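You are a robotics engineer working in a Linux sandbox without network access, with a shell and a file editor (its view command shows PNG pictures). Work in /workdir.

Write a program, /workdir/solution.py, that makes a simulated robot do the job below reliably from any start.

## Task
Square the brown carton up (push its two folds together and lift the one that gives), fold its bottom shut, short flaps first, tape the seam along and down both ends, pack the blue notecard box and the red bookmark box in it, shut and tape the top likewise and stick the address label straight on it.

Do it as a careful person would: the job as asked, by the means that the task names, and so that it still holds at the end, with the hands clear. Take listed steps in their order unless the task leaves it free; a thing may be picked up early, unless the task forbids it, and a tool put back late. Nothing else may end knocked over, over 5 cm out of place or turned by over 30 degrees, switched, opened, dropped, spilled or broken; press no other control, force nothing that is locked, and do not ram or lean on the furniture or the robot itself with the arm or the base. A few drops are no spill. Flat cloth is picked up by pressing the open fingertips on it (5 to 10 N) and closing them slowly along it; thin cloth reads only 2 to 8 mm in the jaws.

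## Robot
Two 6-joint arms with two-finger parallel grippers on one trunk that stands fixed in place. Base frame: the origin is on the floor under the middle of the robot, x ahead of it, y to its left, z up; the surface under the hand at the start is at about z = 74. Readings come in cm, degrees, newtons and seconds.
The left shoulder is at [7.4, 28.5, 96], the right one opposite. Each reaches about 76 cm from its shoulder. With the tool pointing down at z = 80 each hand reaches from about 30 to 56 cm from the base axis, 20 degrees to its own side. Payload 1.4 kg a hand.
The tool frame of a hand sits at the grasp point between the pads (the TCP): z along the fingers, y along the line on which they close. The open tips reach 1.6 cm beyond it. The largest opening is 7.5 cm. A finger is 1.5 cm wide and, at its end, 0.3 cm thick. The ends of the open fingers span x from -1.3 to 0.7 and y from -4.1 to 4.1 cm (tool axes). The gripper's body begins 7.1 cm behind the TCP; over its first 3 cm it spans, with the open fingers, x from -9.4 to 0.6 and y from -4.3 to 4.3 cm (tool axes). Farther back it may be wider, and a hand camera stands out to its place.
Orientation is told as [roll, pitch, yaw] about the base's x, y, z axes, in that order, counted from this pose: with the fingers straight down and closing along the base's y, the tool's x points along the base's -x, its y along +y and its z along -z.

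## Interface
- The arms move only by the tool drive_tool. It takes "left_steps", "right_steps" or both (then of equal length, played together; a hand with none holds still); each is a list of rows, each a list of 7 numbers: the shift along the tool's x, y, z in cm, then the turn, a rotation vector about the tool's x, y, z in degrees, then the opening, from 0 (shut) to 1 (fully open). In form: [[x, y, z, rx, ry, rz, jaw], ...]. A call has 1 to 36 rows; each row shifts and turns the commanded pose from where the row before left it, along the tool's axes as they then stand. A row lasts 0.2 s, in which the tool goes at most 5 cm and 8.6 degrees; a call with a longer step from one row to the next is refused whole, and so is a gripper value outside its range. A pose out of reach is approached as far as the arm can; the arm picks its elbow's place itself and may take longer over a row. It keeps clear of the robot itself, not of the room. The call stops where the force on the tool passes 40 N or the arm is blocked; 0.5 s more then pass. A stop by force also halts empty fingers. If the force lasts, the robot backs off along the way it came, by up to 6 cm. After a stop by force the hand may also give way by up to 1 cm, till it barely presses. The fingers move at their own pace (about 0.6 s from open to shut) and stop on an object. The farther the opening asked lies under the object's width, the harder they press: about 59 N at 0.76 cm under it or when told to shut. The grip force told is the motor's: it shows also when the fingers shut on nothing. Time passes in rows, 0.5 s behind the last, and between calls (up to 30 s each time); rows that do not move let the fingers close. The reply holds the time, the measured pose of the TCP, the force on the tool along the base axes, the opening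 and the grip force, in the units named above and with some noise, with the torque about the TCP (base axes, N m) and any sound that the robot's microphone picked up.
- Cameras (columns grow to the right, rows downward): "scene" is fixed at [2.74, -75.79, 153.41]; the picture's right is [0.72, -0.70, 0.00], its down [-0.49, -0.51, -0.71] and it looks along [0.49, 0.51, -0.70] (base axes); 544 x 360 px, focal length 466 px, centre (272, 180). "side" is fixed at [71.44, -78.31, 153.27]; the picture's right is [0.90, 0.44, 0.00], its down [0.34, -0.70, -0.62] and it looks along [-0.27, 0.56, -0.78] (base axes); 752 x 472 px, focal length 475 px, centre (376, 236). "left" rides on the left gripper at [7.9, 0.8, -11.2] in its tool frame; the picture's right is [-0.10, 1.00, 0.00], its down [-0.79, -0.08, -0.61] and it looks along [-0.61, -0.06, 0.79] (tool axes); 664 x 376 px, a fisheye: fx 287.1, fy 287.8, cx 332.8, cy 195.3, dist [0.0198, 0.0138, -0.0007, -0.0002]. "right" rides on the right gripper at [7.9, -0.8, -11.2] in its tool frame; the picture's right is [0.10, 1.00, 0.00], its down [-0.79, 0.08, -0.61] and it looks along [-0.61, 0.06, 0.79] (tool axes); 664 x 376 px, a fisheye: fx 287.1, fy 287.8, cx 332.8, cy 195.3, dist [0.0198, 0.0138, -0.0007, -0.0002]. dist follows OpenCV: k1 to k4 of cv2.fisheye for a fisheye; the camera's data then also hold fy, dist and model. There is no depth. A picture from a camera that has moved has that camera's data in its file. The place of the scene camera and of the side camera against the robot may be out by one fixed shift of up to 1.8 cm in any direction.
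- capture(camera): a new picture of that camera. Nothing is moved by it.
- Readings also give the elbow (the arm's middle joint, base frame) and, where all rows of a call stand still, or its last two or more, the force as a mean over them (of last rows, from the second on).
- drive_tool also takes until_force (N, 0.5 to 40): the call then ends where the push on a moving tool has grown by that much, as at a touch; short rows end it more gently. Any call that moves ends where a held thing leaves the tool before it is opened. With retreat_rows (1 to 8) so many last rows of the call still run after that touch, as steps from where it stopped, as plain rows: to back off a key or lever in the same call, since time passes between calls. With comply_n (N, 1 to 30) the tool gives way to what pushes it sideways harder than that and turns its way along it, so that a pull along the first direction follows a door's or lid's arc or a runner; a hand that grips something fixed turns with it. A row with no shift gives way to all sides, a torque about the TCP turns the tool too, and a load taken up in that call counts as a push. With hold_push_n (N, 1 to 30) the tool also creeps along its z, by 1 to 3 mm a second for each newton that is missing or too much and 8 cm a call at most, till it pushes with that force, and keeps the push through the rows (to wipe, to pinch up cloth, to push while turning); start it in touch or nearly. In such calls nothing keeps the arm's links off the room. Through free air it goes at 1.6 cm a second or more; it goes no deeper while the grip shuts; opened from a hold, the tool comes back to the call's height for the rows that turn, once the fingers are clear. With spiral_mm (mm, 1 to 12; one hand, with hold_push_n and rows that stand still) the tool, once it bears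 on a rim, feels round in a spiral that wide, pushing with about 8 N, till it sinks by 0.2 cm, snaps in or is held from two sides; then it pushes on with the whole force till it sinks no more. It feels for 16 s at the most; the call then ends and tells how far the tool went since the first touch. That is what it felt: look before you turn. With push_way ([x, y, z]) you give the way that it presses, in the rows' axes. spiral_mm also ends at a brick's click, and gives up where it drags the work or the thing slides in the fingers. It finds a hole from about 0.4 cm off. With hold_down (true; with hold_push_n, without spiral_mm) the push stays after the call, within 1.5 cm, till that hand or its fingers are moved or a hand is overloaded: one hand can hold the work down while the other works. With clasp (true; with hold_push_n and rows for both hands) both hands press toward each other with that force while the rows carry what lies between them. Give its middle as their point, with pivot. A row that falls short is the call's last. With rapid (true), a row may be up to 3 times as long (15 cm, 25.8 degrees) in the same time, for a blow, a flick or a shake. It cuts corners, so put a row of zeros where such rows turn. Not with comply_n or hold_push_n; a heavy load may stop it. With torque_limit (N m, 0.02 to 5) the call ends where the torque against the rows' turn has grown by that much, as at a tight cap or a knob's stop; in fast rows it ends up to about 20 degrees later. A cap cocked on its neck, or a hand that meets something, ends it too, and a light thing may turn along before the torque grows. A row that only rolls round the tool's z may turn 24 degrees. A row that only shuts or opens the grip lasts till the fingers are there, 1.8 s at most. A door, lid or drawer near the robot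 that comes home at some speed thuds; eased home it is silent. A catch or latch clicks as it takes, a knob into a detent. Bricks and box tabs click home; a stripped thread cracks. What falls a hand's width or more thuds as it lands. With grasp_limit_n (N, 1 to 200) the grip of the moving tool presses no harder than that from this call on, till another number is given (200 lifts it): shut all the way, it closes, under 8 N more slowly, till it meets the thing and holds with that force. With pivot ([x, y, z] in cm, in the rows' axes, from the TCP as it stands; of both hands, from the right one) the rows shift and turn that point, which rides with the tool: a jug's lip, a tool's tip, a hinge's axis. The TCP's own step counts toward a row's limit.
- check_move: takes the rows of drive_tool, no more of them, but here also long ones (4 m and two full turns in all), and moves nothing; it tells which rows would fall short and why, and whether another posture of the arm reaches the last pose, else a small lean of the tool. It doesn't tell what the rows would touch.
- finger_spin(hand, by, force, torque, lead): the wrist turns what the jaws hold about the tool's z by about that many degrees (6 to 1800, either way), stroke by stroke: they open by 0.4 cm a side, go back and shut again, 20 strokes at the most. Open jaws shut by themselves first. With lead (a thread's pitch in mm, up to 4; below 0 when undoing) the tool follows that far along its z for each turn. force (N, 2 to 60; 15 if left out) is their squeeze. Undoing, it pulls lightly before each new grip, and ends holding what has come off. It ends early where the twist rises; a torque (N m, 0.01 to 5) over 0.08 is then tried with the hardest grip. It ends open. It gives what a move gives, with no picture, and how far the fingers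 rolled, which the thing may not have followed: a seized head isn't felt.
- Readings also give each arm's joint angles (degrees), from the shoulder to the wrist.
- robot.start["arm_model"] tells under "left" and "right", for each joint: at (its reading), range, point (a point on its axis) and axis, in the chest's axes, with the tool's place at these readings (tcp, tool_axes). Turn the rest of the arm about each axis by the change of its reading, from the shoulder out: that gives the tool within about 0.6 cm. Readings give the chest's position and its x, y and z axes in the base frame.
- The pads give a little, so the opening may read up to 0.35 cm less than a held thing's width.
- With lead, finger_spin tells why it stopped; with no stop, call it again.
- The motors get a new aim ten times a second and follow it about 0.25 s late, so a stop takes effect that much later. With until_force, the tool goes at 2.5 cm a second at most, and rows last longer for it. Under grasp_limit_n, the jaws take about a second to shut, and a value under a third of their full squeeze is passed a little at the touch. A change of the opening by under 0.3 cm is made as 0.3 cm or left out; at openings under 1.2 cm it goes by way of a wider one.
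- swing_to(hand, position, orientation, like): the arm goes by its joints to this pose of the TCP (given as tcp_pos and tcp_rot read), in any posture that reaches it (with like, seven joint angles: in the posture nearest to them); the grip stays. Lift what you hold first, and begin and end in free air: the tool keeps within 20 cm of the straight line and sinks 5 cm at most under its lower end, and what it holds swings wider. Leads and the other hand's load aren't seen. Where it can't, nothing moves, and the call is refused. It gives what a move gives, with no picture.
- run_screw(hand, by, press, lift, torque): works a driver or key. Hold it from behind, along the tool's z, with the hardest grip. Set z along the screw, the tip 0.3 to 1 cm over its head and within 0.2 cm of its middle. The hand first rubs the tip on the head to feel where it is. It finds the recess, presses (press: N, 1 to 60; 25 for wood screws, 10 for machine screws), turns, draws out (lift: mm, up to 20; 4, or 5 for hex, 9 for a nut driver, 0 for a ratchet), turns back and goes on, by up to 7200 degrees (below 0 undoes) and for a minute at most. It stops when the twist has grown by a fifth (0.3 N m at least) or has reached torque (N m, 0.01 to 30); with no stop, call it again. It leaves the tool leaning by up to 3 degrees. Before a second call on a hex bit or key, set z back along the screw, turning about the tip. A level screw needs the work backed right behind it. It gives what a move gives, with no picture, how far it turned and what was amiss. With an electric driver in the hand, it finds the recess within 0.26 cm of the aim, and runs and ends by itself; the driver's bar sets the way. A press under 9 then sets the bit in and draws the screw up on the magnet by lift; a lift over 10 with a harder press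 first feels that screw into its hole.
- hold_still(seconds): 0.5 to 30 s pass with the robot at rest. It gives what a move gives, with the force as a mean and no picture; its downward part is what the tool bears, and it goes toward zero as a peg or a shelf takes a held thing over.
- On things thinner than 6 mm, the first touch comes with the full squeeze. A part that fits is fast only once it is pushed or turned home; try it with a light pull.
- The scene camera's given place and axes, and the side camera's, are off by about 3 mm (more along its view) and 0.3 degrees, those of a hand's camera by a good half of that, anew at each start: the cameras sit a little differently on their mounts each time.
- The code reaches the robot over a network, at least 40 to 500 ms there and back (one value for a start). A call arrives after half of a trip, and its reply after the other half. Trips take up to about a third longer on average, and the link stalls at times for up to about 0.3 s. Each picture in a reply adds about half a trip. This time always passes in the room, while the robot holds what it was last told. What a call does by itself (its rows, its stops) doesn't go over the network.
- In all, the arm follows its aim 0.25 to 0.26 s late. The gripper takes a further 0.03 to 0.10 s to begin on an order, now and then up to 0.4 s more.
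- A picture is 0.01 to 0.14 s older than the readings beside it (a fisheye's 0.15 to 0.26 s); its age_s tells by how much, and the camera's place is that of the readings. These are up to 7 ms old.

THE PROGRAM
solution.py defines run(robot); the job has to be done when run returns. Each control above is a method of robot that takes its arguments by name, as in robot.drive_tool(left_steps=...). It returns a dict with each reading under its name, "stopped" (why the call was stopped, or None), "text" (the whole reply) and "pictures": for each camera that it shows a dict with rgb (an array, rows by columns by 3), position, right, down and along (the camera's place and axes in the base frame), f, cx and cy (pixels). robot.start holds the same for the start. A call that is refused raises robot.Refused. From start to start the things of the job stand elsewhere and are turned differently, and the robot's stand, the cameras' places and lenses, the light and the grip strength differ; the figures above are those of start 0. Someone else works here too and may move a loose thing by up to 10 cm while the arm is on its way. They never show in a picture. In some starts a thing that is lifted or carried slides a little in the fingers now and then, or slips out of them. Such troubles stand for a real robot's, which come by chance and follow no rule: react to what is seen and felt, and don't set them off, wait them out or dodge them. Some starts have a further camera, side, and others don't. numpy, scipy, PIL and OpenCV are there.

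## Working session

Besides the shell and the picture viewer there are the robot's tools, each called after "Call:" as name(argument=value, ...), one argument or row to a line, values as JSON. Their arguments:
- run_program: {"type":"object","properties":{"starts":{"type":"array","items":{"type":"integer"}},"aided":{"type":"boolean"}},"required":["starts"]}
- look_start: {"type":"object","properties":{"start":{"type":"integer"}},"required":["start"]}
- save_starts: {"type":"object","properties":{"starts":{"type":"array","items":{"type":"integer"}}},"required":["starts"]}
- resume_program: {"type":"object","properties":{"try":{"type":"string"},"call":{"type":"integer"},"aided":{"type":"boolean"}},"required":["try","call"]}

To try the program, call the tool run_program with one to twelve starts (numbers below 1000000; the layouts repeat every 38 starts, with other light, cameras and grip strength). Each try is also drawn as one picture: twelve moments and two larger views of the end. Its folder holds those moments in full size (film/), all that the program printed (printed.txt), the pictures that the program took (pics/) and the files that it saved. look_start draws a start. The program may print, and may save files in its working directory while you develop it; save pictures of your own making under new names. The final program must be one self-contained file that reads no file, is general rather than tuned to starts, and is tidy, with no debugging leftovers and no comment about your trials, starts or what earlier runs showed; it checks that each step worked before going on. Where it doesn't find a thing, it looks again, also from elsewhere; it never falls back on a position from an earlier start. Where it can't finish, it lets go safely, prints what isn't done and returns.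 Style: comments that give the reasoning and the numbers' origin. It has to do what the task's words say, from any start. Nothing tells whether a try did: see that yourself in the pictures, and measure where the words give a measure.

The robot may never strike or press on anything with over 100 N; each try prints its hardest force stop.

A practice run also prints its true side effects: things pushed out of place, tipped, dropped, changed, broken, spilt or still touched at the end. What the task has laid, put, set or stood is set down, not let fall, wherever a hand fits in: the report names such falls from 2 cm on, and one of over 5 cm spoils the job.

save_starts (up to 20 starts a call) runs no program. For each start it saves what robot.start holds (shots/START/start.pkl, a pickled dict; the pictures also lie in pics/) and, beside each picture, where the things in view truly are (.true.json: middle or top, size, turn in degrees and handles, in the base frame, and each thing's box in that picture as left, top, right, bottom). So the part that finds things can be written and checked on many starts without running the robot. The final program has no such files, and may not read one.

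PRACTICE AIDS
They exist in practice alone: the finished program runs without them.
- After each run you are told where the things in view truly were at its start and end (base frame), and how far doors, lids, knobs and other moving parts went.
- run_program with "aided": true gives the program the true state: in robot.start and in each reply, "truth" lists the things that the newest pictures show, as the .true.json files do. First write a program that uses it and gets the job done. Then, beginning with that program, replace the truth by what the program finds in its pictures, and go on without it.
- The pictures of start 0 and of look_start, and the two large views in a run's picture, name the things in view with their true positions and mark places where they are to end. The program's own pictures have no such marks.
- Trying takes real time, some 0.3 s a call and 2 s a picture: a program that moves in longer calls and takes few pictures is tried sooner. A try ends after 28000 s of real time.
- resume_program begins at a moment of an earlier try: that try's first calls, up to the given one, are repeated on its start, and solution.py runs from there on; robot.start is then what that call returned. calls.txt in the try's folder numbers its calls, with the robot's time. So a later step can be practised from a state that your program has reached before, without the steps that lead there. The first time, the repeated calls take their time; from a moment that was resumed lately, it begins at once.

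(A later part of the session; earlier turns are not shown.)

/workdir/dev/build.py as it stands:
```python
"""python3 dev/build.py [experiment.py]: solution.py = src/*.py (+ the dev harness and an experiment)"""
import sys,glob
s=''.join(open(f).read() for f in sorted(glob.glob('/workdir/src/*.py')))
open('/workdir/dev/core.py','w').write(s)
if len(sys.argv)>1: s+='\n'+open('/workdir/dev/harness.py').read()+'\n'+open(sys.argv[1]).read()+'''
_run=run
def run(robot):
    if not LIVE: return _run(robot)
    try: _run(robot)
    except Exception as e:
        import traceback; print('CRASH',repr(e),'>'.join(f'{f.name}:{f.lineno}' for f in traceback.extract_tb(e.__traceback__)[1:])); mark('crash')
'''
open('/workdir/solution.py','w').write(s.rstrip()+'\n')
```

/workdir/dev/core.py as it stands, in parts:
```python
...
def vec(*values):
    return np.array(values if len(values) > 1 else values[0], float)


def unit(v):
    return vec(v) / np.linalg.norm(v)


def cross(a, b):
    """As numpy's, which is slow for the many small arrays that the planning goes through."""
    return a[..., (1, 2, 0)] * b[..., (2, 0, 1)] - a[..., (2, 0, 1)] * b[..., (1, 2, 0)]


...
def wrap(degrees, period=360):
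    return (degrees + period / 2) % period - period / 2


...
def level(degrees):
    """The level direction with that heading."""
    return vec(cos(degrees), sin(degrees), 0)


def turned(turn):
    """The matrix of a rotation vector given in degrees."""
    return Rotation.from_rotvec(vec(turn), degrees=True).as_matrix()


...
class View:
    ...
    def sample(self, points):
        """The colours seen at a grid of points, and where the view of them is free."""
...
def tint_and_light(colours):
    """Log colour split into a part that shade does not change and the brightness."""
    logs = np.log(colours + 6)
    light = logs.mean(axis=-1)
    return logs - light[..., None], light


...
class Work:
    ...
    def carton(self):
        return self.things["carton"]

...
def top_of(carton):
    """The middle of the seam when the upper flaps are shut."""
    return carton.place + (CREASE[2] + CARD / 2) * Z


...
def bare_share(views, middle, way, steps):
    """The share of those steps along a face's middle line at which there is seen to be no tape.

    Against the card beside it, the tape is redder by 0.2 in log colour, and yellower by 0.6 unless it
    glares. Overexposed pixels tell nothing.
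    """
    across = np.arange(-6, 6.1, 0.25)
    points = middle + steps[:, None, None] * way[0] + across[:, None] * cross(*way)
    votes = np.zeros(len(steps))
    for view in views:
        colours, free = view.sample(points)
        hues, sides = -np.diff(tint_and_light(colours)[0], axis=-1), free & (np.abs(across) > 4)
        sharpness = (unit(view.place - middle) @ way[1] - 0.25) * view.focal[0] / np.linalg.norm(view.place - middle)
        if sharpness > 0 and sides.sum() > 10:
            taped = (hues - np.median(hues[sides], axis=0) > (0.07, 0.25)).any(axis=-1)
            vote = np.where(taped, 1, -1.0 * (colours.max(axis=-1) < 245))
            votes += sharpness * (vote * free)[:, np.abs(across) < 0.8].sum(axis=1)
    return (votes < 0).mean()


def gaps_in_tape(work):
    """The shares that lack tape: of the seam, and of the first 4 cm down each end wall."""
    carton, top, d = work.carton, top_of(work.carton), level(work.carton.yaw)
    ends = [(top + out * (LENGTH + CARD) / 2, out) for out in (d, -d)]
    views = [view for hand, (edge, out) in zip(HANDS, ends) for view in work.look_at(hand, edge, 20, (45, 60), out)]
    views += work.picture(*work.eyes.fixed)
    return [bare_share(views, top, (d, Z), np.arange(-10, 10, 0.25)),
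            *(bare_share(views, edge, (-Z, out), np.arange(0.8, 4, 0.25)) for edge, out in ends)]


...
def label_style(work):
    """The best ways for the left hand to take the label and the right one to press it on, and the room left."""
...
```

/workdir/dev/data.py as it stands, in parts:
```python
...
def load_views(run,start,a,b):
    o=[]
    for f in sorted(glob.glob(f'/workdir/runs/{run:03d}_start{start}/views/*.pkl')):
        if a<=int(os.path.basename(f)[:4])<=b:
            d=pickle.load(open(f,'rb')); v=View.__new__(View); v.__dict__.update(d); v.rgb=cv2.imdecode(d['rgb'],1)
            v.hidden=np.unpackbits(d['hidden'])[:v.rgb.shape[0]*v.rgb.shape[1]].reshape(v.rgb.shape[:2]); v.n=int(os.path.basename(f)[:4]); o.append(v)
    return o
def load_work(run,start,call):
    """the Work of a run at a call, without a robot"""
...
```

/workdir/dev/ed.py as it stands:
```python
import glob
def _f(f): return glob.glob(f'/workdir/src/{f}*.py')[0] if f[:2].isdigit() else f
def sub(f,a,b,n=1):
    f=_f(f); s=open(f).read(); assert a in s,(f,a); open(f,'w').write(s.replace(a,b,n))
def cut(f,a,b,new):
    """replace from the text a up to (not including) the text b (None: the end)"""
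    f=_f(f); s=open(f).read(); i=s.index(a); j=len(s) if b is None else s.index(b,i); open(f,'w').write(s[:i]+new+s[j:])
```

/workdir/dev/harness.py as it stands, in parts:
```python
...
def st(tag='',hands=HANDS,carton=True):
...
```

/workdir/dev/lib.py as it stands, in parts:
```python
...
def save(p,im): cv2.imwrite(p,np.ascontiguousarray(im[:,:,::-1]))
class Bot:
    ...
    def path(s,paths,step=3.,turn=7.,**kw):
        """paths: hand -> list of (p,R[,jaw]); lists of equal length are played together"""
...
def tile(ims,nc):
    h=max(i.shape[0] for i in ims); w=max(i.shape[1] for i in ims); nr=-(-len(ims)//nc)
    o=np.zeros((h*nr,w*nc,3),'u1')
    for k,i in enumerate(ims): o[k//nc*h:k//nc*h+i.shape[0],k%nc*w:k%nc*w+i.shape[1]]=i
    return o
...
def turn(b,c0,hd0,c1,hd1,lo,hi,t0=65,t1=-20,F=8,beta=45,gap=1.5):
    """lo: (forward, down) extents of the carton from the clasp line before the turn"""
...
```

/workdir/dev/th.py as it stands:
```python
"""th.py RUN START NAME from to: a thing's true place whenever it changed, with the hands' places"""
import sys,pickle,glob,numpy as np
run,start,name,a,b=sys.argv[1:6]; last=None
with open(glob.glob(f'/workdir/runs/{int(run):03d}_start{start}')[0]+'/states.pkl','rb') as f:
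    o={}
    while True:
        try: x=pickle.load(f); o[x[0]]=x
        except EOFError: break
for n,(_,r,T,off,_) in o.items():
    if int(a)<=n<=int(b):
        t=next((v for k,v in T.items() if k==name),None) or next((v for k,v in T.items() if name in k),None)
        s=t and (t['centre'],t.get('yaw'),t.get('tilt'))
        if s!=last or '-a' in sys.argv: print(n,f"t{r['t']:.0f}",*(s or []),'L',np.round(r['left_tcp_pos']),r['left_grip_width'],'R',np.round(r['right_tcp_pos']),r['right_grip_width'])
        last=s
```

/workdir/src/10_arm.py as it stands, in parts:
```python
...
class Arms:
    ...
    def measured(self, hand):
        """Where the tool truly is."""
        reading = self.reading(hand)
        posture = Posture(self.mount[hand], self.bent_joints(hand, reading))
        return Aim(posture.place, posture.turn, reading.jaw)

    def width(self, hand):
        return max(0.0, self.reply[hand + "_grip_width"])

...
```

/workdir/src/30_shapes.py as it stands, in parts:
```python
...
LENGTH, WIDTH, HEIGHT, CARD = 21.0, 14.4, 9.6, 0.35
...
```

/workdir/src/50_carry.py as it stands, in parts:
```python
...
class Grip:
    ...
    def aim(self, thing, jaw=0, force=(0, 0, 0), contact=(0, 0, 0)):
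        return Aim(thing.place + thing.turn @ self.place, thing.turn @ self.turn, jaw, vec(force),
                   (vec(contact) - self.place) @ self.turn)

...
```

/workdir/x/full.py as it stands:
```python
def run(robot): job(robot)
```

```bash
cd /workdir && cat pv vw; ls runs | tail -12; ls runs/087_start6 | head; ls runs/087_start6/pics | grep png | sed -n 1,400p | tr '\n' ' ' | cut -c1-2600; cat dev/data.py
```

```text
#!/usr/bin/env python3
"""pv RUN cam[,cam] n [cols] [scale]: the last n raw pictures"""
import sys; sys.path.insert(0,'/workdir/dev')
from lib import *
a=sys.argv[1:]; ps=[p['rgb'] for c in a[1].split(',') for p in pics(a[0],c)[-int(a[2]):]]
k=float(a[4]) if len(a)>4 else 1
save('/workdir/v/a.png',tile([cv2.resize(p,None,fx=k,fy=k,interpolation=cv2.INTER_AREA) for p in ps],int(a[3]) if len(a)>3 else 2))
#!/usr/bin/env python3
"""vw RUN cam n x y z fov [px]: the last n pictures of that camera, centred on a point"""
import sys; sys.path.insert(0,'/workdir/dev')
from lib import *
a=sys.argv[1:]; n=int(a[2]); px=int(a[7]) if len(a)>7 else 400
ps=[p for c in a[1].split(',') for p in pics(a[0],c)[-n:]]
save('/workdir/v/a.png',tile([look(p,A([float(v) for v in a[3:6]]),float(a[6]),px) for p in ps],min(len(ps),1300//px)))
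086_start6
086_start8
087_start17
087_start2
087_start33
087_start5
087_start6
087_start8
088_start2
089_start33
090_start33
091_start33
calls.txt
film
film.png
log.txt
pics
printed.txt
solution.py
states.pkl
views
000_left.png 000_right.png 000_scene.png 000_side.png 005_left.png 009_left.png 013_left.png 017_left.png 021_left.png 026_left.png 030_left.png 033_left.png 038_right.png 042_right.png 046_right.png 050_right.png 054_right.png 059_right.png 063_right.png 066_right.png 070_scene.png 071_side.png 075_right.png 076_scene.png 077_side.png 081_right.png 082_scene.png 083_side.png 095_left.png 096_scene.png 097_side.png 101_left.png 102_scene.png 103_side.png 114_right.png 117_scene.png 118_side.png 128_right.png 131_scene.png 132_side.png 147_left.png 150_right.png 152_scene.png 153_side.png 164_left.png 167_right.png 169_scene.png 170_side.png 186_left.png 191_right.png 193_scene.png 194_side.png 220_left.png 224_right.png 226_scene.png 227_side.png 234_right.png 235_scene.png 236_side.png 240_right.png 241_scene.png 242_side.png 248_left.png 249_right.png 250_scene.png 251_side.png 285_left.png 286_right.png 287_scene.png 288_side.png 295_left.png 298_right.png 300_scene.png 301_side.png 304_left.png 307_right.png 309_scene.png 310_side.png 316_right.png 317_scene.png 318_side.png 321_right.png 322_scene.png 323_side.png 327_right.png 328_scene.png 329_side.png 335_left.png 336_right.png 337_scene.png 338_side.png 380_right.png 382_scene.png 383_side.png 386_right.png 387_scene.png 388_side.png 392_right.png 393_scene.png 394_side.png 404_left.png 407_right.png 409_scene.png 410_side.png 413_left.png 416_right.png 418_scene.png 419_side.png 425_right.png 426_scene.png 427_side.png 431_right.png 432_scene.png 433_side.png 439_left.png 440_right.png 441_scene.png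 442_side.png 474_left.png 475_right.png 476_scene.png 477_side.png 484_left.png 487_right.png 489_scene.png 490_side.png 493_left.png 496_right.png 498_scene.png 499_side.png 505_right.png 506_scene.png 507_side.png 511_right.png 512_scene.png 513_side.png 519_left.png 520_right.png 521_scene.png 522_side.png 560_right.png 562_scene.png 563_side.png 566_right.png 567_scene.png 568_side.png 572_right.png 573_scene.png 574_side.png 584_left.png 587_right.png 589_scene.png 590_side.png 593_left.png 596_right.png 598_scene.png 599_side.png 608_right.png 610_scene.png 611_side.png 621_left.png 624_right.png 626_scene.png 627_side.png 638_left.png 641_right.png 643_scene.png 644_side.png 647_left.png 648_scene.png 649_side.png 653_left.png 654_scene.png 655_side.png 665_left.png 669_left.png 670_scene.png 671_side.png 675_left.png 676_scene.png 677_side.png 686_left.png 702_left.png 705_right.png 707_scene.png 708_side.png 732_left.png 735_right.png 737_scene.png 738_side.png 744_right.png 745_scene.png 7
"""calibrated survey views of saved runs"""
import sys,pickle,glob,os,json; sys.path.insert(0,'/workdir/dev')
from core import *
import lib
np.set_printoptions(precision=2,suppress=True,linewidth=170)
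class Fake:
    def __init__(s,start): s.start=pickle.load(open(f'/workdir/shots/{start%38}/start.pkl','rb'))
def survey(d):
    start=int(d.split('start')[-1]); f=d+'/cal.pkl'
    r=Fake(start); a=Arms(r); e=Eyes(r,a)
    if os.path.exists(f): T,V,a.mount,e.seat=pickle.load(open(f,'rb'))
    else: T,V,e.told=pickle.load(open(d+'/views.pkl','rb'))
    W=[]
    for v in V: w=View.__new__(View); w.__dict__.update(v); W.append(w)
    if not os.path.exists(f):
        e.seat=dict(e.told); calibrate(e,W); pickle.dump((T,[w.__dict__ for w in W],a.mount,e.seat),open(f,'wb'))
    for w in W: table_in(w)
    return T,W,e

def overlay(sights,thing,k=1):
    o=[]
    for s in sights:
        im=np.clip(s.colours,0,255).astype('u1'); vt=np.stack([np.clip(-s.votes,0,1)*160,np.clip(s.votes,0,1)*200,(s.votes==0)*120],-1).astype('u1')
        cs,_=cv2.findContours(s.cover(thing.parts()),cv2.RETR_LIST,cv2.CHAIN_APPROX_NONE)
        cv2.drawContours(im,cs,-1,(0,255,255),1); cv2.drawContours(vt,cs,-1,(255,255,255),1)
        o+=[cv2.resize(x,(int(220*k),)*2) for x in(im,vt)]
    return o

def load_views(run,start,a,b):
    o=[]
    for f in sorted(glob.glob(f'/workdir/runs/{run:03d}_start{start}/views/*.pkl')):
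        if a<=int(os.path.basename(f)[:4])<=b:
            d=pickle.load(open(f,'rb')); v=View.__new__(View); v.__dict__.update(d); v.rgb=cv2.imdecode(d['rgb'],1)
            v.hidden=np.unpackbits(d['hidden'])[:v.rgb.shape[0]*v.rgb.shape[1]].reshape(v.rgb.shape[:2]); v.n=int(os.path.basename(f)[:4]); o.append(v)
    return o
def load_work(run,start,call):
    """the Work of a run at a call, without a robot"""
    import core
    G=dict(vars(core)); exec(open('/workdir/dev/harness.py').read(),G)
    n,r,T,off,stt=G['states'](run,start)[call]; w=Work.__new__(Work); w.arms=Arms(Fake(0)); w.eyes=Eyes.__new__(Eyes)
    for o,d in zip((w,w.arms,w.eyes),G['thaw'](stt)): o.__dict__.update(d)
    w.arms.reply=r; w.T=T; w.off=off
    return w
```

```bash
cd /workdir && cat dev/harness.py && cat > /tmp/t1.py <<'E'
import sys; sys.path.insert(0,'/workdir/dev')
from data import *
o=[]
for a,b in((268,278),(375,385),(454,463),(553,561)):
    V=load_views(87,6,a,b); print([ (v.n) for v in V])
    o+=[cv2.resize(v.rgb,(498,282),interpolation=cv2.INTER_AREA) for v in V[:2]]
lib.save('/workdir/v/a.png',lib.tile(o,2))
E
python3 /tmp/t1.py
```

```text
# ================= dev harness (never part of the final program) =================
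import sys,os,glob,pickle,dataclasses,time
sys.path.insert(0,'/workdir/dev')
import lib
np.set_printoptions(precision=2,suppress=True,linewidth=170)
LIVE=os.getcwd().startswith('/workdir/runs')
def freeze(o):
    if dataclasses.is_dataclass(o) or isinstance(o,View): return ('__dc__',type(o).__name__,freeze(vars(o)))
    if isinstance(o,dict): return {k:freeze(v) for k,v in o.items()}
    if isinstance(o,(list,tuple)): return type(o)(freeze(v) for v in o)
    return o
def thaw(o):
    if isinstance(o,tuple) and len(o)==3 and isinstance(o[0],str) and o[0]=='__dc__':
        c=globals()[o[1]]; x=c.__new__(c); x.__dict__.update(thaw(o[2])); return x
    if isinstance(o,dict): return {k:thaw(v) for k,v in o.items()}
    if isinstance(o,(list,tuple)): return type(o)(thaw(v) for v in o)
    return o
def state(w):
    cut=lambda o,*k:{n:v for n,v in vars(o).items() if n not in k}
    return freeze((cut(w,'robot','arms','eyes'),cut(w.arms,'robot','reply','random'),cut(w.eyes,'robot','arms')))
class Spy:
    def __init__(s,robot):
        s.robot=robot; s.start=robot.start; s.Refused=robot.Refused; s.T={}; s.work=None; s.r=robot.start; s.n=0; s.off=np.zeros(3); s.note(robot.start)
    def note(s,r):
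        for t in r.get('truth',[]) or []: s.T[t['name']]=t
        if 't' in r: s.r=r
        if LIVE and s.work:
            with open('states.pkl','ab') as f: pickle.dump((s.n,{k:v for k,v in s.r.items() if k not in('pictures','text','truth')},s.T,s.off,state(s.work)),f)
        if r.get('stopped'): print(f'   #{s.n} STOP',r['stopped'])
        if LIVE and r.get('heard'): print(f'   #{s.n} HEARD',r['heard'])
        for k in r:
            if 'reach' in k or 'short' in k: print(f'   #{s.n} SHORT',k,r[k])
        return r
    def __getattr__(s,n):
        def call(**kw): r=getattr(s.robot,n)(**kw); s.n+=1; return s.note(r)
        return call
def states(run,start='*'):
    o={}
    with open(glob.glob(f'/workdir/runs/{run:03d}_start{start}')[0]+'/states.pkl','rb') as f:
        while True:
            try: x=pickle.load(f); o[x[0]]=x
            except EOFError: return o
def begin(robot,run=None,call=None,start='*'):
    global S,ARMS,W
    if LIVE: sys.stdout=open('log.txt','w',buffering=1)
    S=Spy(robot)
    if run is None: W=Work(S)
    else:
        S.n,r,T,S.off,stt=states(run,start)[call]; S.T={**T,**S.T}
        if not LIVE: robot.resume(r,thaw(stt)[1]['command']); S.start=S.r=robot.start
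        W=Work.__new__(Work); W.robot=S; W.arms=Arms(S); W.eyes=Eyes.__new__(Eyes); W.eyes.robot,W.eyes.arms=S,W.arms
        for o,d in zip((W,W.arms,W.eyes),thaw(stt)): o.__dict__.update(d)
    S.work=W; ARMS=W.arms
    take=W.eyes.take
    def keep(c):
        v=take(c)
        if LIVE and W.table is not None:
            os.makedirs('views',exist_ok=True); d={k:x for k,x in vars(v).items() if k!='rgb'}; d['hidden']=np.packbits(v.hidden); d['rgb']=cv2.imencode('.png',v.rgb)[1]
            pickle.dump(d,open(f'views/{S.n:04d}_{c}.pkl','wb'))
        return v
    Eyes.take_=getattr(Eyes,'take_',Eyes.take); take=lambda c:Eyes.take_(W.eyes,c); Eyes.take=lambda s,c:keep(c)
    return W
def mark(tag):
    S.note({}); print(f"== {tag}: call {S.n} t={S.r['t']:.0f} cpu={time.process_time():.0f}")
def cap(*cs):
    if not LIVE: return
    return [W.eyes.take(c) for c in cs if c in HANDS or c in W.eyes.fixed]
def f1(v): return '['+' '.join(f'{x:.1f}' for x in v)+']'
NAMES={'tape gun':'red tape gun','label':'address label'}
def offset():
    S.off=np.mean([W.things[n].place-S.T[NAMES.get(n,n)]['centre'] for n in(GUN.name,GOODS[0].name,GOODS[1].name) if NAMES.get(n,n) in S.T] or [np.zeros(3)],axis=0)*(1,1,0); print('offset',f1(S.off))
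def tr(n):
    t=S.T.get(NAMES.get(n,n)); k=W.things[n]
    if t: print('  ',n,'believed',f1(k.place),f'{k.yaw:.0f}','true',f1(vec(t['centre'])+S.off),t.get('yaw'),'tilt',t.get('tilt'))
def tframe():
    """truth: centre, long axis d (right->left wall), n (front->back), u (bottom->top)"""
    g=lambda n:vec(S.T['brown carton '+n]['centre'])+S.off
    L,R=g('left wall'),g('right wall'); c=(L+R)/2
    return c,unit(L-R),unit(g('back wall')-c),-unit(S.T['brown carton back wall']['axis'])
def ang(n): return S.T['brown carton '+n]['now']
def st(tag='',hands=HANDS,carton=True):
    o=f'#{S.n} {tag}'
    if carton and 'brown carton right wall' in S.T and 'brown carton left wall' in S.T and 'brown carton back wall' in S.T:
        c,d,n,u=tframe(); g=lambda n:f"{S.T.get('brown carton '+n,{}).get('now',np.nan):.0f}"
        o+=f" c{f1(c)} hd{heading(d):.0f} dz{d[2]:.2f} th{np.degrees(np.arctan2(-u[2],u@np.cross(d,Z))):.0f} sh{g('left wall')} B:"+','.join(g(w+' bottom flap') for w in('left','right','front','back'))+' T:'+','.join(g(w+' top flap') for w in('left','right','front','back'))
    for h in([hands] if isinstance(hands,str) else hands):
        m=ARMS.measured(h)
        o+=f" {h[0].upper()} e{f1(m.tip-ARMS.aim[h].tip)} F{f1(push(h))} w{S.r[h+'_grip_width']:.1f}"
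    print(o)
def bel():
    k=W.carton; print('   believed',f1(k.place),f'hd{k.yaw:.0f} corner{k.corner:.0f}',k.upper.round(),k.lower.round())
def push(h):
    """force that the tool exerts at its tip, from how far the joints trail the command"""
    m,c=ARMS.reading(h),ARMS.command[h]; q=joints_for(BELIEVED[h],m.place,m.turn); P=Posture(BELIEVED[h],q)
    tau=(joints_for(BELIEVED[h],c.place,c.turn)-q)*STIFFNESS
    J=vec([P.torques(e,m.place+m.turn@ARMS.aim[h].contact) for e in np.eye(3)]).T; w=1/vec(100,100,100,30,30,30)
    return np.linalg.lstsq(J*w[:,None],tau*w,rcond=None)[0]
def trace(hands=HANDS):
    """log the state after every call of Arms.move"""
    Arms.move_=getattr(Arms,'move_',Arms.move)
    def move(s,*a,**k):
        r=Arms.move_(s,*a,**k)
        if hands and sys._getframe(1).f_code.co_name!='travel': st(sys._getframe(1).f_code.co_name[:8],[h for h in hands if h in k])
        return r
    Arms.move=move
def tapes(): print('  ',[{k:v for k,v in t.items() if k!='box'} for n,t in S.T.items() if 'tape' in n and n!='red tape gun'])
def why(w,*T,loads=None,without=(),**ways):
    """what limits Work.ease"""
    a=w.arms; o=[]; B=[]; touched=[t.name for t in T]+list(without)
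    names=['trunk','mast','wallx','wally']+[n for n in w.things if n not in touched]; boxes=list(TRUNK)+w.boxes('table',*touched)
    near=[('table',w.table)]+[(t.name,t.box()) for t in T]
    for h,way in ways.items():
        way=way if isinstance(way,list) else [way]; q=vec([a.joints(h,x) for x in way]); s=np.minimum(q-LOWEST,HIGHEST-q); i,j=np.unravel_index(s.argmin(),s.shape); o.append((s.min()/4,f'{h[0]}J{j+1}={q[i,j]:.0f}@{i}'))
        c,r=a.balls(h,q,max(x.jaw or 0 for x in way),(loads or {}).get(h)); B.append((c,r))
        for n,b in zip(names,boxes):
            g=b.distance(c)-r
            if n in('trunk','mast'): g[:,:2]=99
            i,j=np.unravel_index(g.argmin(),g.shape); o.append((g.min(),f'{h[0]}b{j}-{n[:7]}@{i}'))
        for n,b in near:
            g=b.distance(c[:,:ABOVE_FINGERS])-r[:ABOVE_FINGERS]+2; i,j=np.unravel_index(g.argmin(),g.shape); o.append((g.min(),f'{h[0]}b{j}~{n[:7]}@{i}'))
    if len(B)==2: g=gap_between(*B); o.append((g.min(),f'twin@{g.argmin()}'))
    return ' '.join(f'{t}:{v:.1f}' for v,t in sorted(o)[:2])
def gun():
    """true roller against the true carton: along, across, up, lean"""
    t=S.T.get('red tape gun')
    if not LIVE or not t or 'brown carton right wall' not in S.T: return
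    k=TAPING.held(GUN,ARMS.measured('right')); c,d,n,u=tframe(); d=d*np.sign(d@level(W.carton.yaw)); F=np.c_[d,np.cross(Z,d),Z]; r=k.place+k.turn@ROLLER
    print('      roller',f1((r-c-4.97*Z)@F),f'lean{np.degrees(np.arctan2(-k.turn[:,0]@d,-k.turn[2,0])):.0f}','gun true-believed',f1((vec(t['centre'])+S.off-k.place)@F))
def s2(tag=''):
    if not LIVE: return
    c,d,n,u=tframe(); print(f'#{S.n}',tag,f'c{f1(c)} hd{heading(d):.0f} dz{d[2]*21:.1f} th{np.degrees(np.arctan2(-u[2],u@np.cross(d,Z))):.0f}')
def job(robot,run=None,call=None,start='*',first=0,last=99):
    """the steps first..last with marks"""
    w=begin(robot,run,call,start); inspect=Work.inspect; match=Work.match; M=[]
    def spy(s,*a,**k):
        M.clear(); r=inspect(s,*a,**k)
        if LIVE: print(f'   #{S.n} seen',f1(r.place),f'hd{r.yaw:.0f} c{r.corner:.0f}',r.upper.round().astype(int),f'm{M[-1]:.2f}'+('!'*(len(M)>3)),truth())
        return r
    def spy2(s,*a): M.append(match(s,*a)); return M[-1]
    Work.inspect=spy; Work.match=spy2
    carry0=carry
    def carry1(work,hand,name,way):
        q=vec([work.arms.joints(hand,a) for a in way[1:]]); e=min(slack(q).min()/4,work.arms.clearance(hand,q,work.boxes(name)).min())
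        if e<=0.5: print(f'> #{S.n} carry {name[:4]} by travel {e:.1f}',why(work,without=[name],**{hand:way[1:]}))
        carry0(work,hand,name,way)
    globals()['carry']=carry1
    for k,(what,step,*a) in enumerate(STEPS):
        if not first<=k<=last: continue
        try: persist(w,step,*a,tries=4 if LIVE else 1)
        except Failed as e: print(f'Not done {k} {what}: {e} #{S.n}'); break
        if k==0 and LIVE: offset()
        mark(f'{k} {step.__name__}')
    if last==99 and LIVE: free_hands(w)
def truth():
    try: c,d,n,u=tframe()
    except KeyError: return ''
    g=lambda n:f"{S.T.get('brown carton '+n,{}).get('now',np.nan):.0f}"
    return f"| {f1(c)} hd{heading(d):.0f} sh{g('left wall')} B:"+','.join(g(w+' bottom flap') for w in('left','right','front','back'))+' T:'+','.join(g(w+' top flap') for w in('left','right','front','back'))
[270, 273, 275, 276]
[377, 380, 382, 383]
[456, 459, 461, 462]
[555, 558, 560, 561]
```

View /workdir/v/a.png

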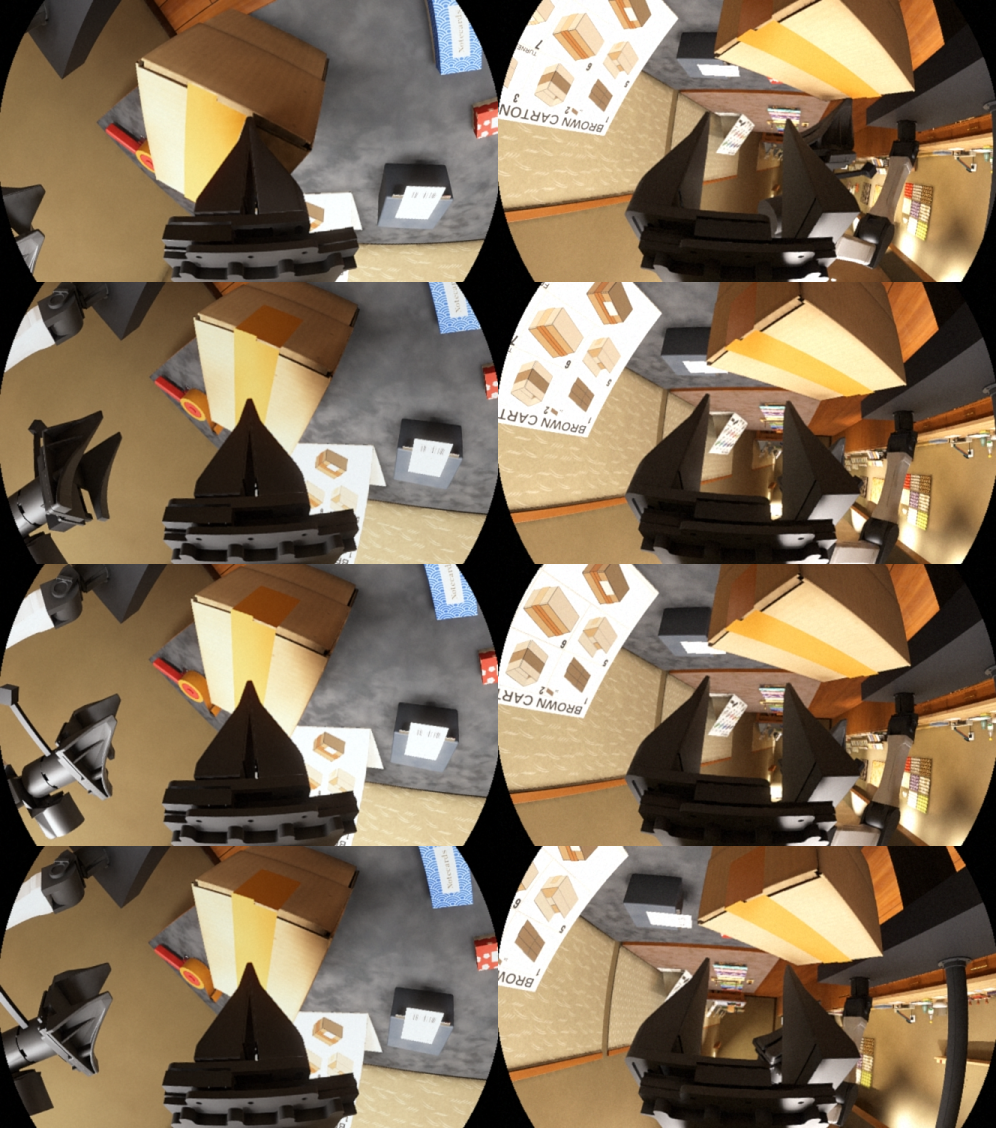

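```bash
cd /workdir && cat > /tmp/t2.py <<'E'
import sys; sys.path.insert(0,'/workdir/dev')
from data import *
o=[]
for run,s,a,b in((87,6,268,276),(87,6,375,383),(87,6,454,462),(87,6,553,561),(87,6,820,829),(87,5,266,274),(87,5,481,489)):
    V=load_views(run,s,a,b); w=load_work(run,s,b); carton=w.carton; top,d=top_of(carton),level(carton.yaw)
    ends=[(top+out*(LENGTH+CARD)/2,out) for out in(d,-d)]
    print(s,b,[bare_share(V,top,(d,Z),np.arange(-10,10,.25)),*(bare_share(V,e,(-Z,out),np.arange(.8,4,.25)) for e,out in ends)])
    print('   ',[{k:v for k,v in t.items() if k not in('box',)} for n,t in w.T.items() if 'tape' in n and n!='red tape gun'])
    for (e,out),v in zip(ends,V):
        P=e+np.arange(-1,9,.08)[:,None,None]*-Z+np.arange(-7,7,.08)[:,None]*cross(-Z,out)
        c,f=v.sample(P); o.append((np.clip(c*1.5,0,255)*(0.5+.5*f[...,None])).astype('u1'))
lib.save('/workdir/v/a.png',lib.tile(o,6))
E
python3 /tmp/t2.py
```

```text
6 276 [np.float64(0.0), np.float64(1.0), np.float64(0.0)]
    []
6 383 [np.float64(0.0), np.float64(0.0), np.float64(0.23076923076923078)]
    []
6 462 [np.float64(0.0), np.float64(0.0), np.float64(0.3076923076923077)]
    []
6 561 [np.float64(0.0), np.float64(0.0), np.float64(0.0)]
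    []
6 829 [np.float64(0.0), np.float64(0.0), np.float64(0.07692307692307693)]
    []
5 274 [np.float64(0.0), np.float64(0.0), np.float64(0.0)]
    []
5 489 [np.float64(0.0), np.float64(0.0), np.float64(0.0)]
    []
```

View /workdir/v/a.png

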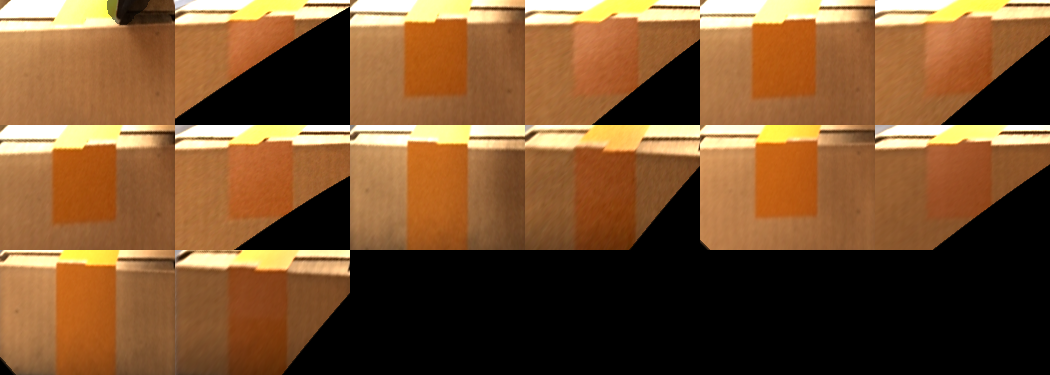

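```bash
cd /workdir && cat > /tmp/t3.py <<'E'
import sys; sys.path.insert(0,'/workdir/dev')
from data import *
for run,s,a,b in((87,6,268,276),(87,6,375,383),(87,6,454,462),(87,6,820,829),(87,5,266,274),(87,5,481,489)):
    V=load_views(run,s,a,b); w=load_work(run,s,b); carton=w.carton; top,d=top_of(carton),level(carton.yaw)
    ends=[(top+out*(LENGTH+CARD)/2,out) for out in(d,-d)]
    print(s,b)
    for (e,out) in ends:
      for i,v in enumerate(V):
        across=np.arange(-6,6.1,.25); st=np.arange(.8,4,.6)
        P=e+st[:,None,None]*-Z+across[:,None]*cross(-Z,out)
        c,f=v.sample(P); sh=(unit(v.place-e)@out-.25)*v.focal[0]/np.linalg.norm(v.place-e)
        sides=f&(np.abs(across)>4)
        if sh>0 and sides.sum()>3:
            h=-np.diff(tint_and_light(c)[0],axis=-1); h=h-np.median(h[sides],axis=0); m=h[:,np.abs(across)<.8].mean(axis=1)
            print('   ',i,f'sh{sh:.1f}',' '.join(f'{a:.2f}/{b:.2f}' for a,b in m),'sd',h[sides].std(axis=0))
E
python3 /tmp/t3.py
```

```text
6 276
    0 sh8.5 -0.21/-0.09 -0.02/-0.03 -0.02/-0.02 0.01/0.00 0.02/0.02 0.03/0.02 sd [0.13 0.12]
    3 sh0.6 -0.19/-0.17 -0.01/0.02 -0.02/-0.02 -0.01/0.00 -0.01/0.02 -0.00/0.02 sd [0.1  0.09]
    1 sh2.9 0.12/0.01 0.13/-0.01 0.15/0.03 0.17/0.07 0.20/0.16 -0.08/-0.18 sd [0.07 0.09]
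6 383
    0 sh5.2 0.24/0.76 0.29/0.80 0.29/0.79 0.30/0.80 0.29/0.85 0.29/0.77 sd [0.09 0.08]
    3 sh0.3 0.01/0.21 0.28/0.74 0.26/0.69 0.26/0.73 0.26/0.72 0.26/0.75 sd [0.04 0.04]
    1 sh2.5 0.07/-0.07 0.09/-0.07 0.09/-0.06 0.11/-0.04 0.13/0.00 0.14/0.05 sd [0.07 0.09]
6 462
    0 sh4.9 0.19/0.63 0.30/0.78 0.30/0.75 0.30/0.81 0.30/0.76 0.30/0.76 sd [0.09 0.08]
    3 sh0.1 -0.22/-0.14 0.28/0.81 0.24/0.66 0.27/0.65 0.26/0.67 0.27/0.73 sd [0.04 0.03]
    1 sh2.0 0.05/-0.09 0.06/-0.09 0.08/-0.05 0.11/-0.03 0.13/0.02 0.17/0.09 sd [0.07 0.09]
6 829
    0 sh6.1 0.28/0.65 0.28/0.66 0.27/0.62 0.27/0.65 0.27/0.61 0.27/0.61 sd [0.06 0.05]
    3 sh1.2 0.30/1.27 0.24/0.46 0.23/0.47 0.24/0.45 0.23/0.48 0.24/0.42 sd [0.04 0.05]
    1 sh2.6 -0.00/0.10 0.28/0.44 0.25/0.33 0.25/0.33 0.27/0.38 0.24/0.32 sd [0.07 0.08]
5 274
    0 sh5.6 0.26/0.77 0.27/0.79 0.26/0.77 0.27/0.77 0.27/0.77 0.28/0.79 sd [0.05 0.05]
    3 sh2.5 0.30/0.85 0.30/0.71 0.30/0.73 0.31/0.82 0.29/0.73 0.31/0.78 sd [0.06 0.06]
    1 sh3.4 0.16/0.02 0.15/0.02 0.16/0.05 0.17/0.05 0.18/0.08 0.19/0.10 sd [0.06 0.08]
5 489
    0 sh5.9 0.26/0.65 0.26/0.67 0.26/0.64 0.25/0.65 0.25/0.64 0.25/0.63 sd [0.02 0.03]
    3 sh2.4 0.25/0.79 0.26/0.69 0.23/0.60 0.24/0.60 0.26/0.67 0.27/0.67 sd [0.03 0.03]
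    1 sh2.5 0.28/0.49 0.22/0.21 0.21/0.20 0.22/0.19 0.22/0.19 0.22/0.20 sd [0.05 0.07]
```

```bash
cd /workdir && PYTHONPATH=dev python3 - <<'E'
from ed import *
sub('70','''    Against the card beside it, the tape is redder by 0.2 in log colour, and yellower by 0.6 unless it
    glares. Overexposed pixels tell nothing.''','''    Against the card beside it, the tape is redder by 0.25 and yellower by 0.6 in log colour; where it
    glares it is pinker by 0.15 instead. Overexposed pixels tell nothing.''')
sub('70','''            taped = (hues - np.median(hues[sides], axis=0) > (0.07, 0.25)).any(axis=-1)
''','''            redder, yellower = np.moveaxis(hues - np.median(hues[sides], axis=0), -1, 0)
            taped = (redder > 0.08) | (yellower > 0.25) | (redder - yellower > 0.09)
''')
sub('70','np.arange(0.8, 4, 0.25)','np.arange(1.2, 4, 0.2)')
E
python3 dev/build.py x/full.py; sed -i 's/np.arange(.8,4,.25)/np.arange(1.2,4,.2)/' /tmp/t2.py; python3 /tmp/t2.py | grep -v '\[\]'; cat > /tmp/t1.py <<'E'
import sys; sys.path.insert(0,'/workdir/dev')
from data import *
V=load_views(87,6,830,875); print([ (v.n) for v in V])
lib.save('/workdir/v/a.png',lib.tile([cv2.resize(v.rgb,(498,282),interpolation=cv2.INTER_AREA) for v in V[:9]],3))
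E
python3 /tmp/t1.py; python3 dev/th.py 87 6 'address label' 829 860 | head -30; grep -n "" runs/087_start6/printed.txt | tail -30 | cut -c1-250
```

```text
6 276 [np.float64(0.0), np.float64(1.0), np.float64(0.0)]
6 383 [np.float64(0.0), np.float64(0.0), np.float64(0.0)]
6 462 [np.float64(0.0), np.float64(0.0), np.float64(0.0)]
6 561 [np.float64(0.0), np.float64(0.0), np.float64(0.0)]
6 829 [np.float64(0.0), np.float64(0.0), np.float64(0.0)]
5 274 [np.float64(0.0), np.float64(0.0), np.float64(0.0)]
5 489 [np.float64(0.0), np.float64(0.0), np.float64(0.0)]
[832, 834, 835, 844, 846, 847, 856, 858, 859, 868, 870, 871]
829 t1474 [62.1, 9.9, 81.5] -101.0 0 L [41. -1. 90.] 0.0 R [ 51. -23.  93.] 5.29
```

View /workdir/v/a.png

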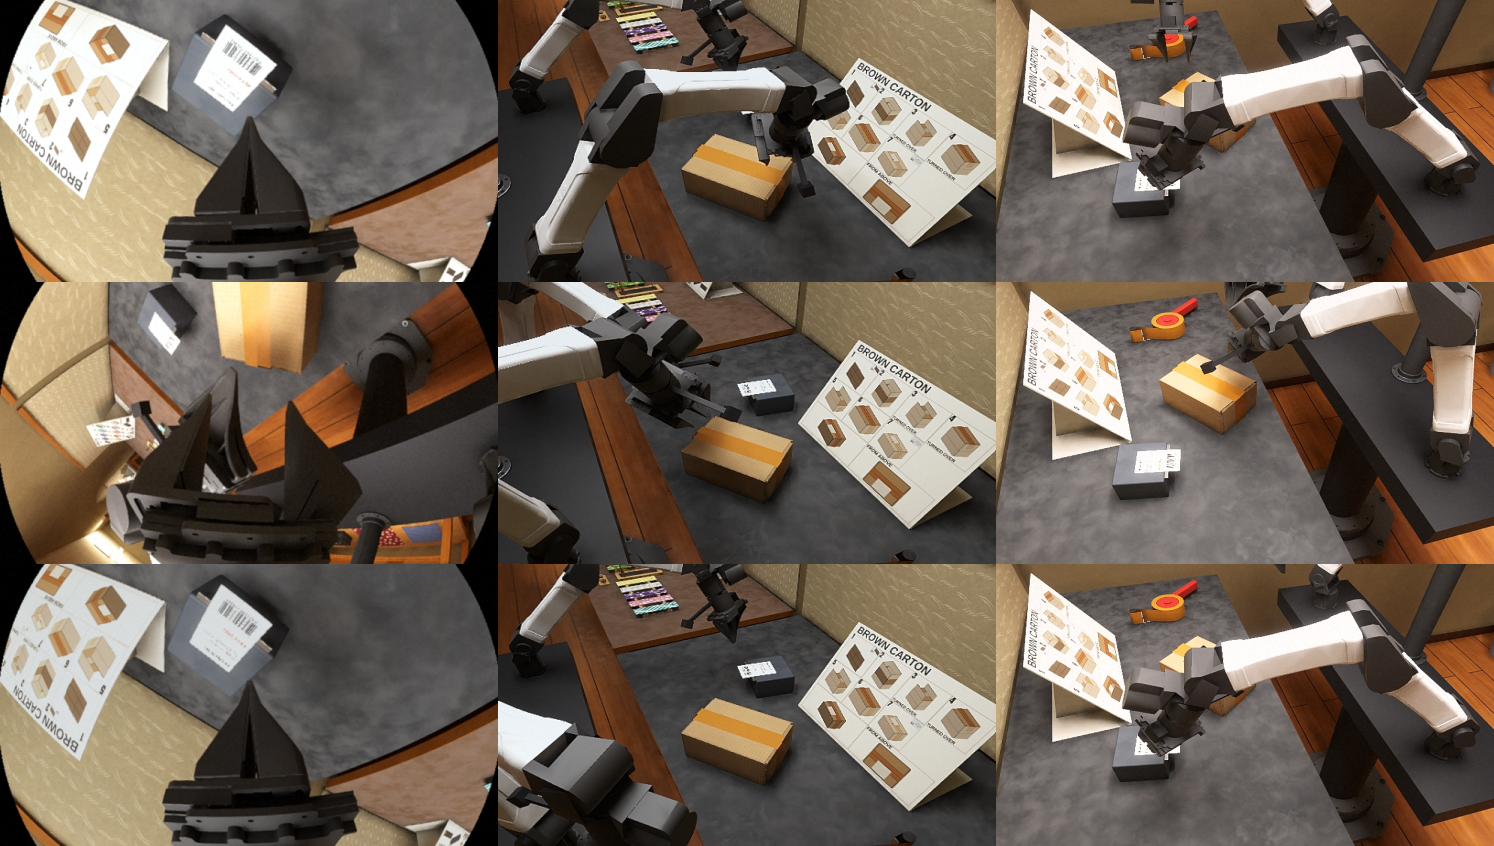

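```bash
cd /workdir && cat > /tmp/t4.py <<'E'
import sys; sys.path.insert(0,'/workdir/dev')
from data import *
for run,s,c0,c1 in((87,6,835,843),(87,5,495,503)):
    w=load_work(run,s,c0+2); L=w.things['label']; T=w.T['address label']
    print(s,'believed',L.place,L.yaw,'true',vec(T['centre'])+w.off,T['yaw'],T.get('size'),label_style(w))
    tw=wrap(L.yaw+90,180); F=turned(Z*tw); end=L.place-4.8*level(tw)
    for c in range(c0+1,c1):
        w=load_work(run,s,c); m=w.arms.measured('left'); a=w.arms.aim['left']
        print(c,'tip',(m.tip-end)@F,'aim',(a.tip-end)@F,'w',w.arms.width('left'),'z',m.turn[:,2]@F,'y',m.turn[:,1]@F)
E
python3 /tmp/t4.py; sed -n 1,12p runs/087_start6/calls.txt | cut -c1-200; grep -E '^ *(9[2-9][0-9])' runs/087_start6/calls.txt | head -3 | cut -c1-200
```

```text
6 believed [61.64 10.03 81.5 ] 79.00014888341265 true [61.7   9.68 81.5 ] -101.0 [6.4, 9.6, 0.0] (((35, -25, 90), -20), np.float64(2.551525768503637))
836 tip [-0.46  3.51  8.6 ] aim [ 0.91  2.67 10.25] w 0.0 z [ 0.41 -0.18 -0.9 ] y [-0.58  0.71 -0.4 ]
837 tip [-4.54  3.23 -1.24] aim [-2.48  1.69 -0.  ] w 2.99 z [ 0.69 -0.39 -0.61] y [ 0.64 -0.04  0.76]
838 tip [-1.1   1.66 -1.76] aim [ 1.15 -0.    0.  ] w 2.99 z [ 0.69 -0.39 -0.61] y [ 0.64 -0.05  0.76]
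839 tip [-0.55  1.64 -1.33] aim [ 1.73 -0.    1.03] w 0.0 z [ 0.69 -0.39 -0.61] y [ 0.65 -0.05  0.76]
840 tip [1.91 1.   8.57] aim [ 3.15  0.   11.2 ] w 0.0 z [ 0.69 -0.39 -0.61] y [ 0.65 -0.05  0.76]
841 tip [-12.28 -25.24  13.3 ] aim [-11.7  -26.14  15.65] w 0.0 z [ 0.22 -0.78 -0.59] y [ 0.5  -0.43  0.75]
842 tip [-12.39 -25.37  13.32] aim [-11.7  -26.14  15.65] w 0.0 z [ 0.22 -0.78 -0.59] y [ 0.5  -0.43  0.75]
5 believed [55.16 14.2  81.5 ] 65.63737827286388 true [55.15 14.19 81.5 ] -114.0 [6.4, 9.6, 0.0] (((35, -25, 90), -20), np.float64(2.5515257685036468))
496 tip [1.4  4.36 9.97] aim [ 1.75  4.05 10.16] w 0.0 z [ 0.4  -0.36 -0.84] y [-0.32  0.8  -0.5 ]
497 tip [-2.52  1.7  -0.27] aim [-2.48  1.69  0.  ] w 3.0 z [ 0.75 -0.42 -0.51] y [0.57 0.01 0.82]
498 tip [ 0.84  0.01 -0.3 ] aim [1.15 0.   0.  ] w 3.0 z [ 0.75 -0.42 -0.52] y [0.57 0.01 0.82]
499 tip [1.73 0.11 1.52] aim [1.73 0.   1.03] w 0.0 z [ 0.75 -0.42 -0.5 ] y [0.55 0.   0.83]
500 tip [ 2.84  0.25 10.37] aim [ 3.15  0.   11.2 ] w 0.0 z [ 0.74 -0.42 -0.52] y [0.58 0.01 0.82]
501 tip [  3.39 -30.27  15.52] aim [  3.26 -30.52  15.65] w 0.0 z [ 0.46 -0.73 -0.51] y [ 0.51 -0.26  0.82]
502 tip [  3.49 -30.33  15.58] aim [  3.26 -30.52  15.65] w 0.0 z [ 0.46 -0.73 -0.51] y [ 0.51 -0.26  0.82]
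1 5.2 s drive_tool
2 8.7 s drive_tool
3 9.8 s hold_still
4 9.8 s capture
5 14.8 s drive_tool
6 15.8 s hold_still
7 15.9 s capture
8 21.0 s drive_tool
9 22.0 s hold_still
10 22.1 s capture
11 28.0 s drive_tool
12 29.1 s hold_still
920 1663.3 s drive_tool
921 1664.9 s drive_tool
922 1665.7 s drive_tool
```

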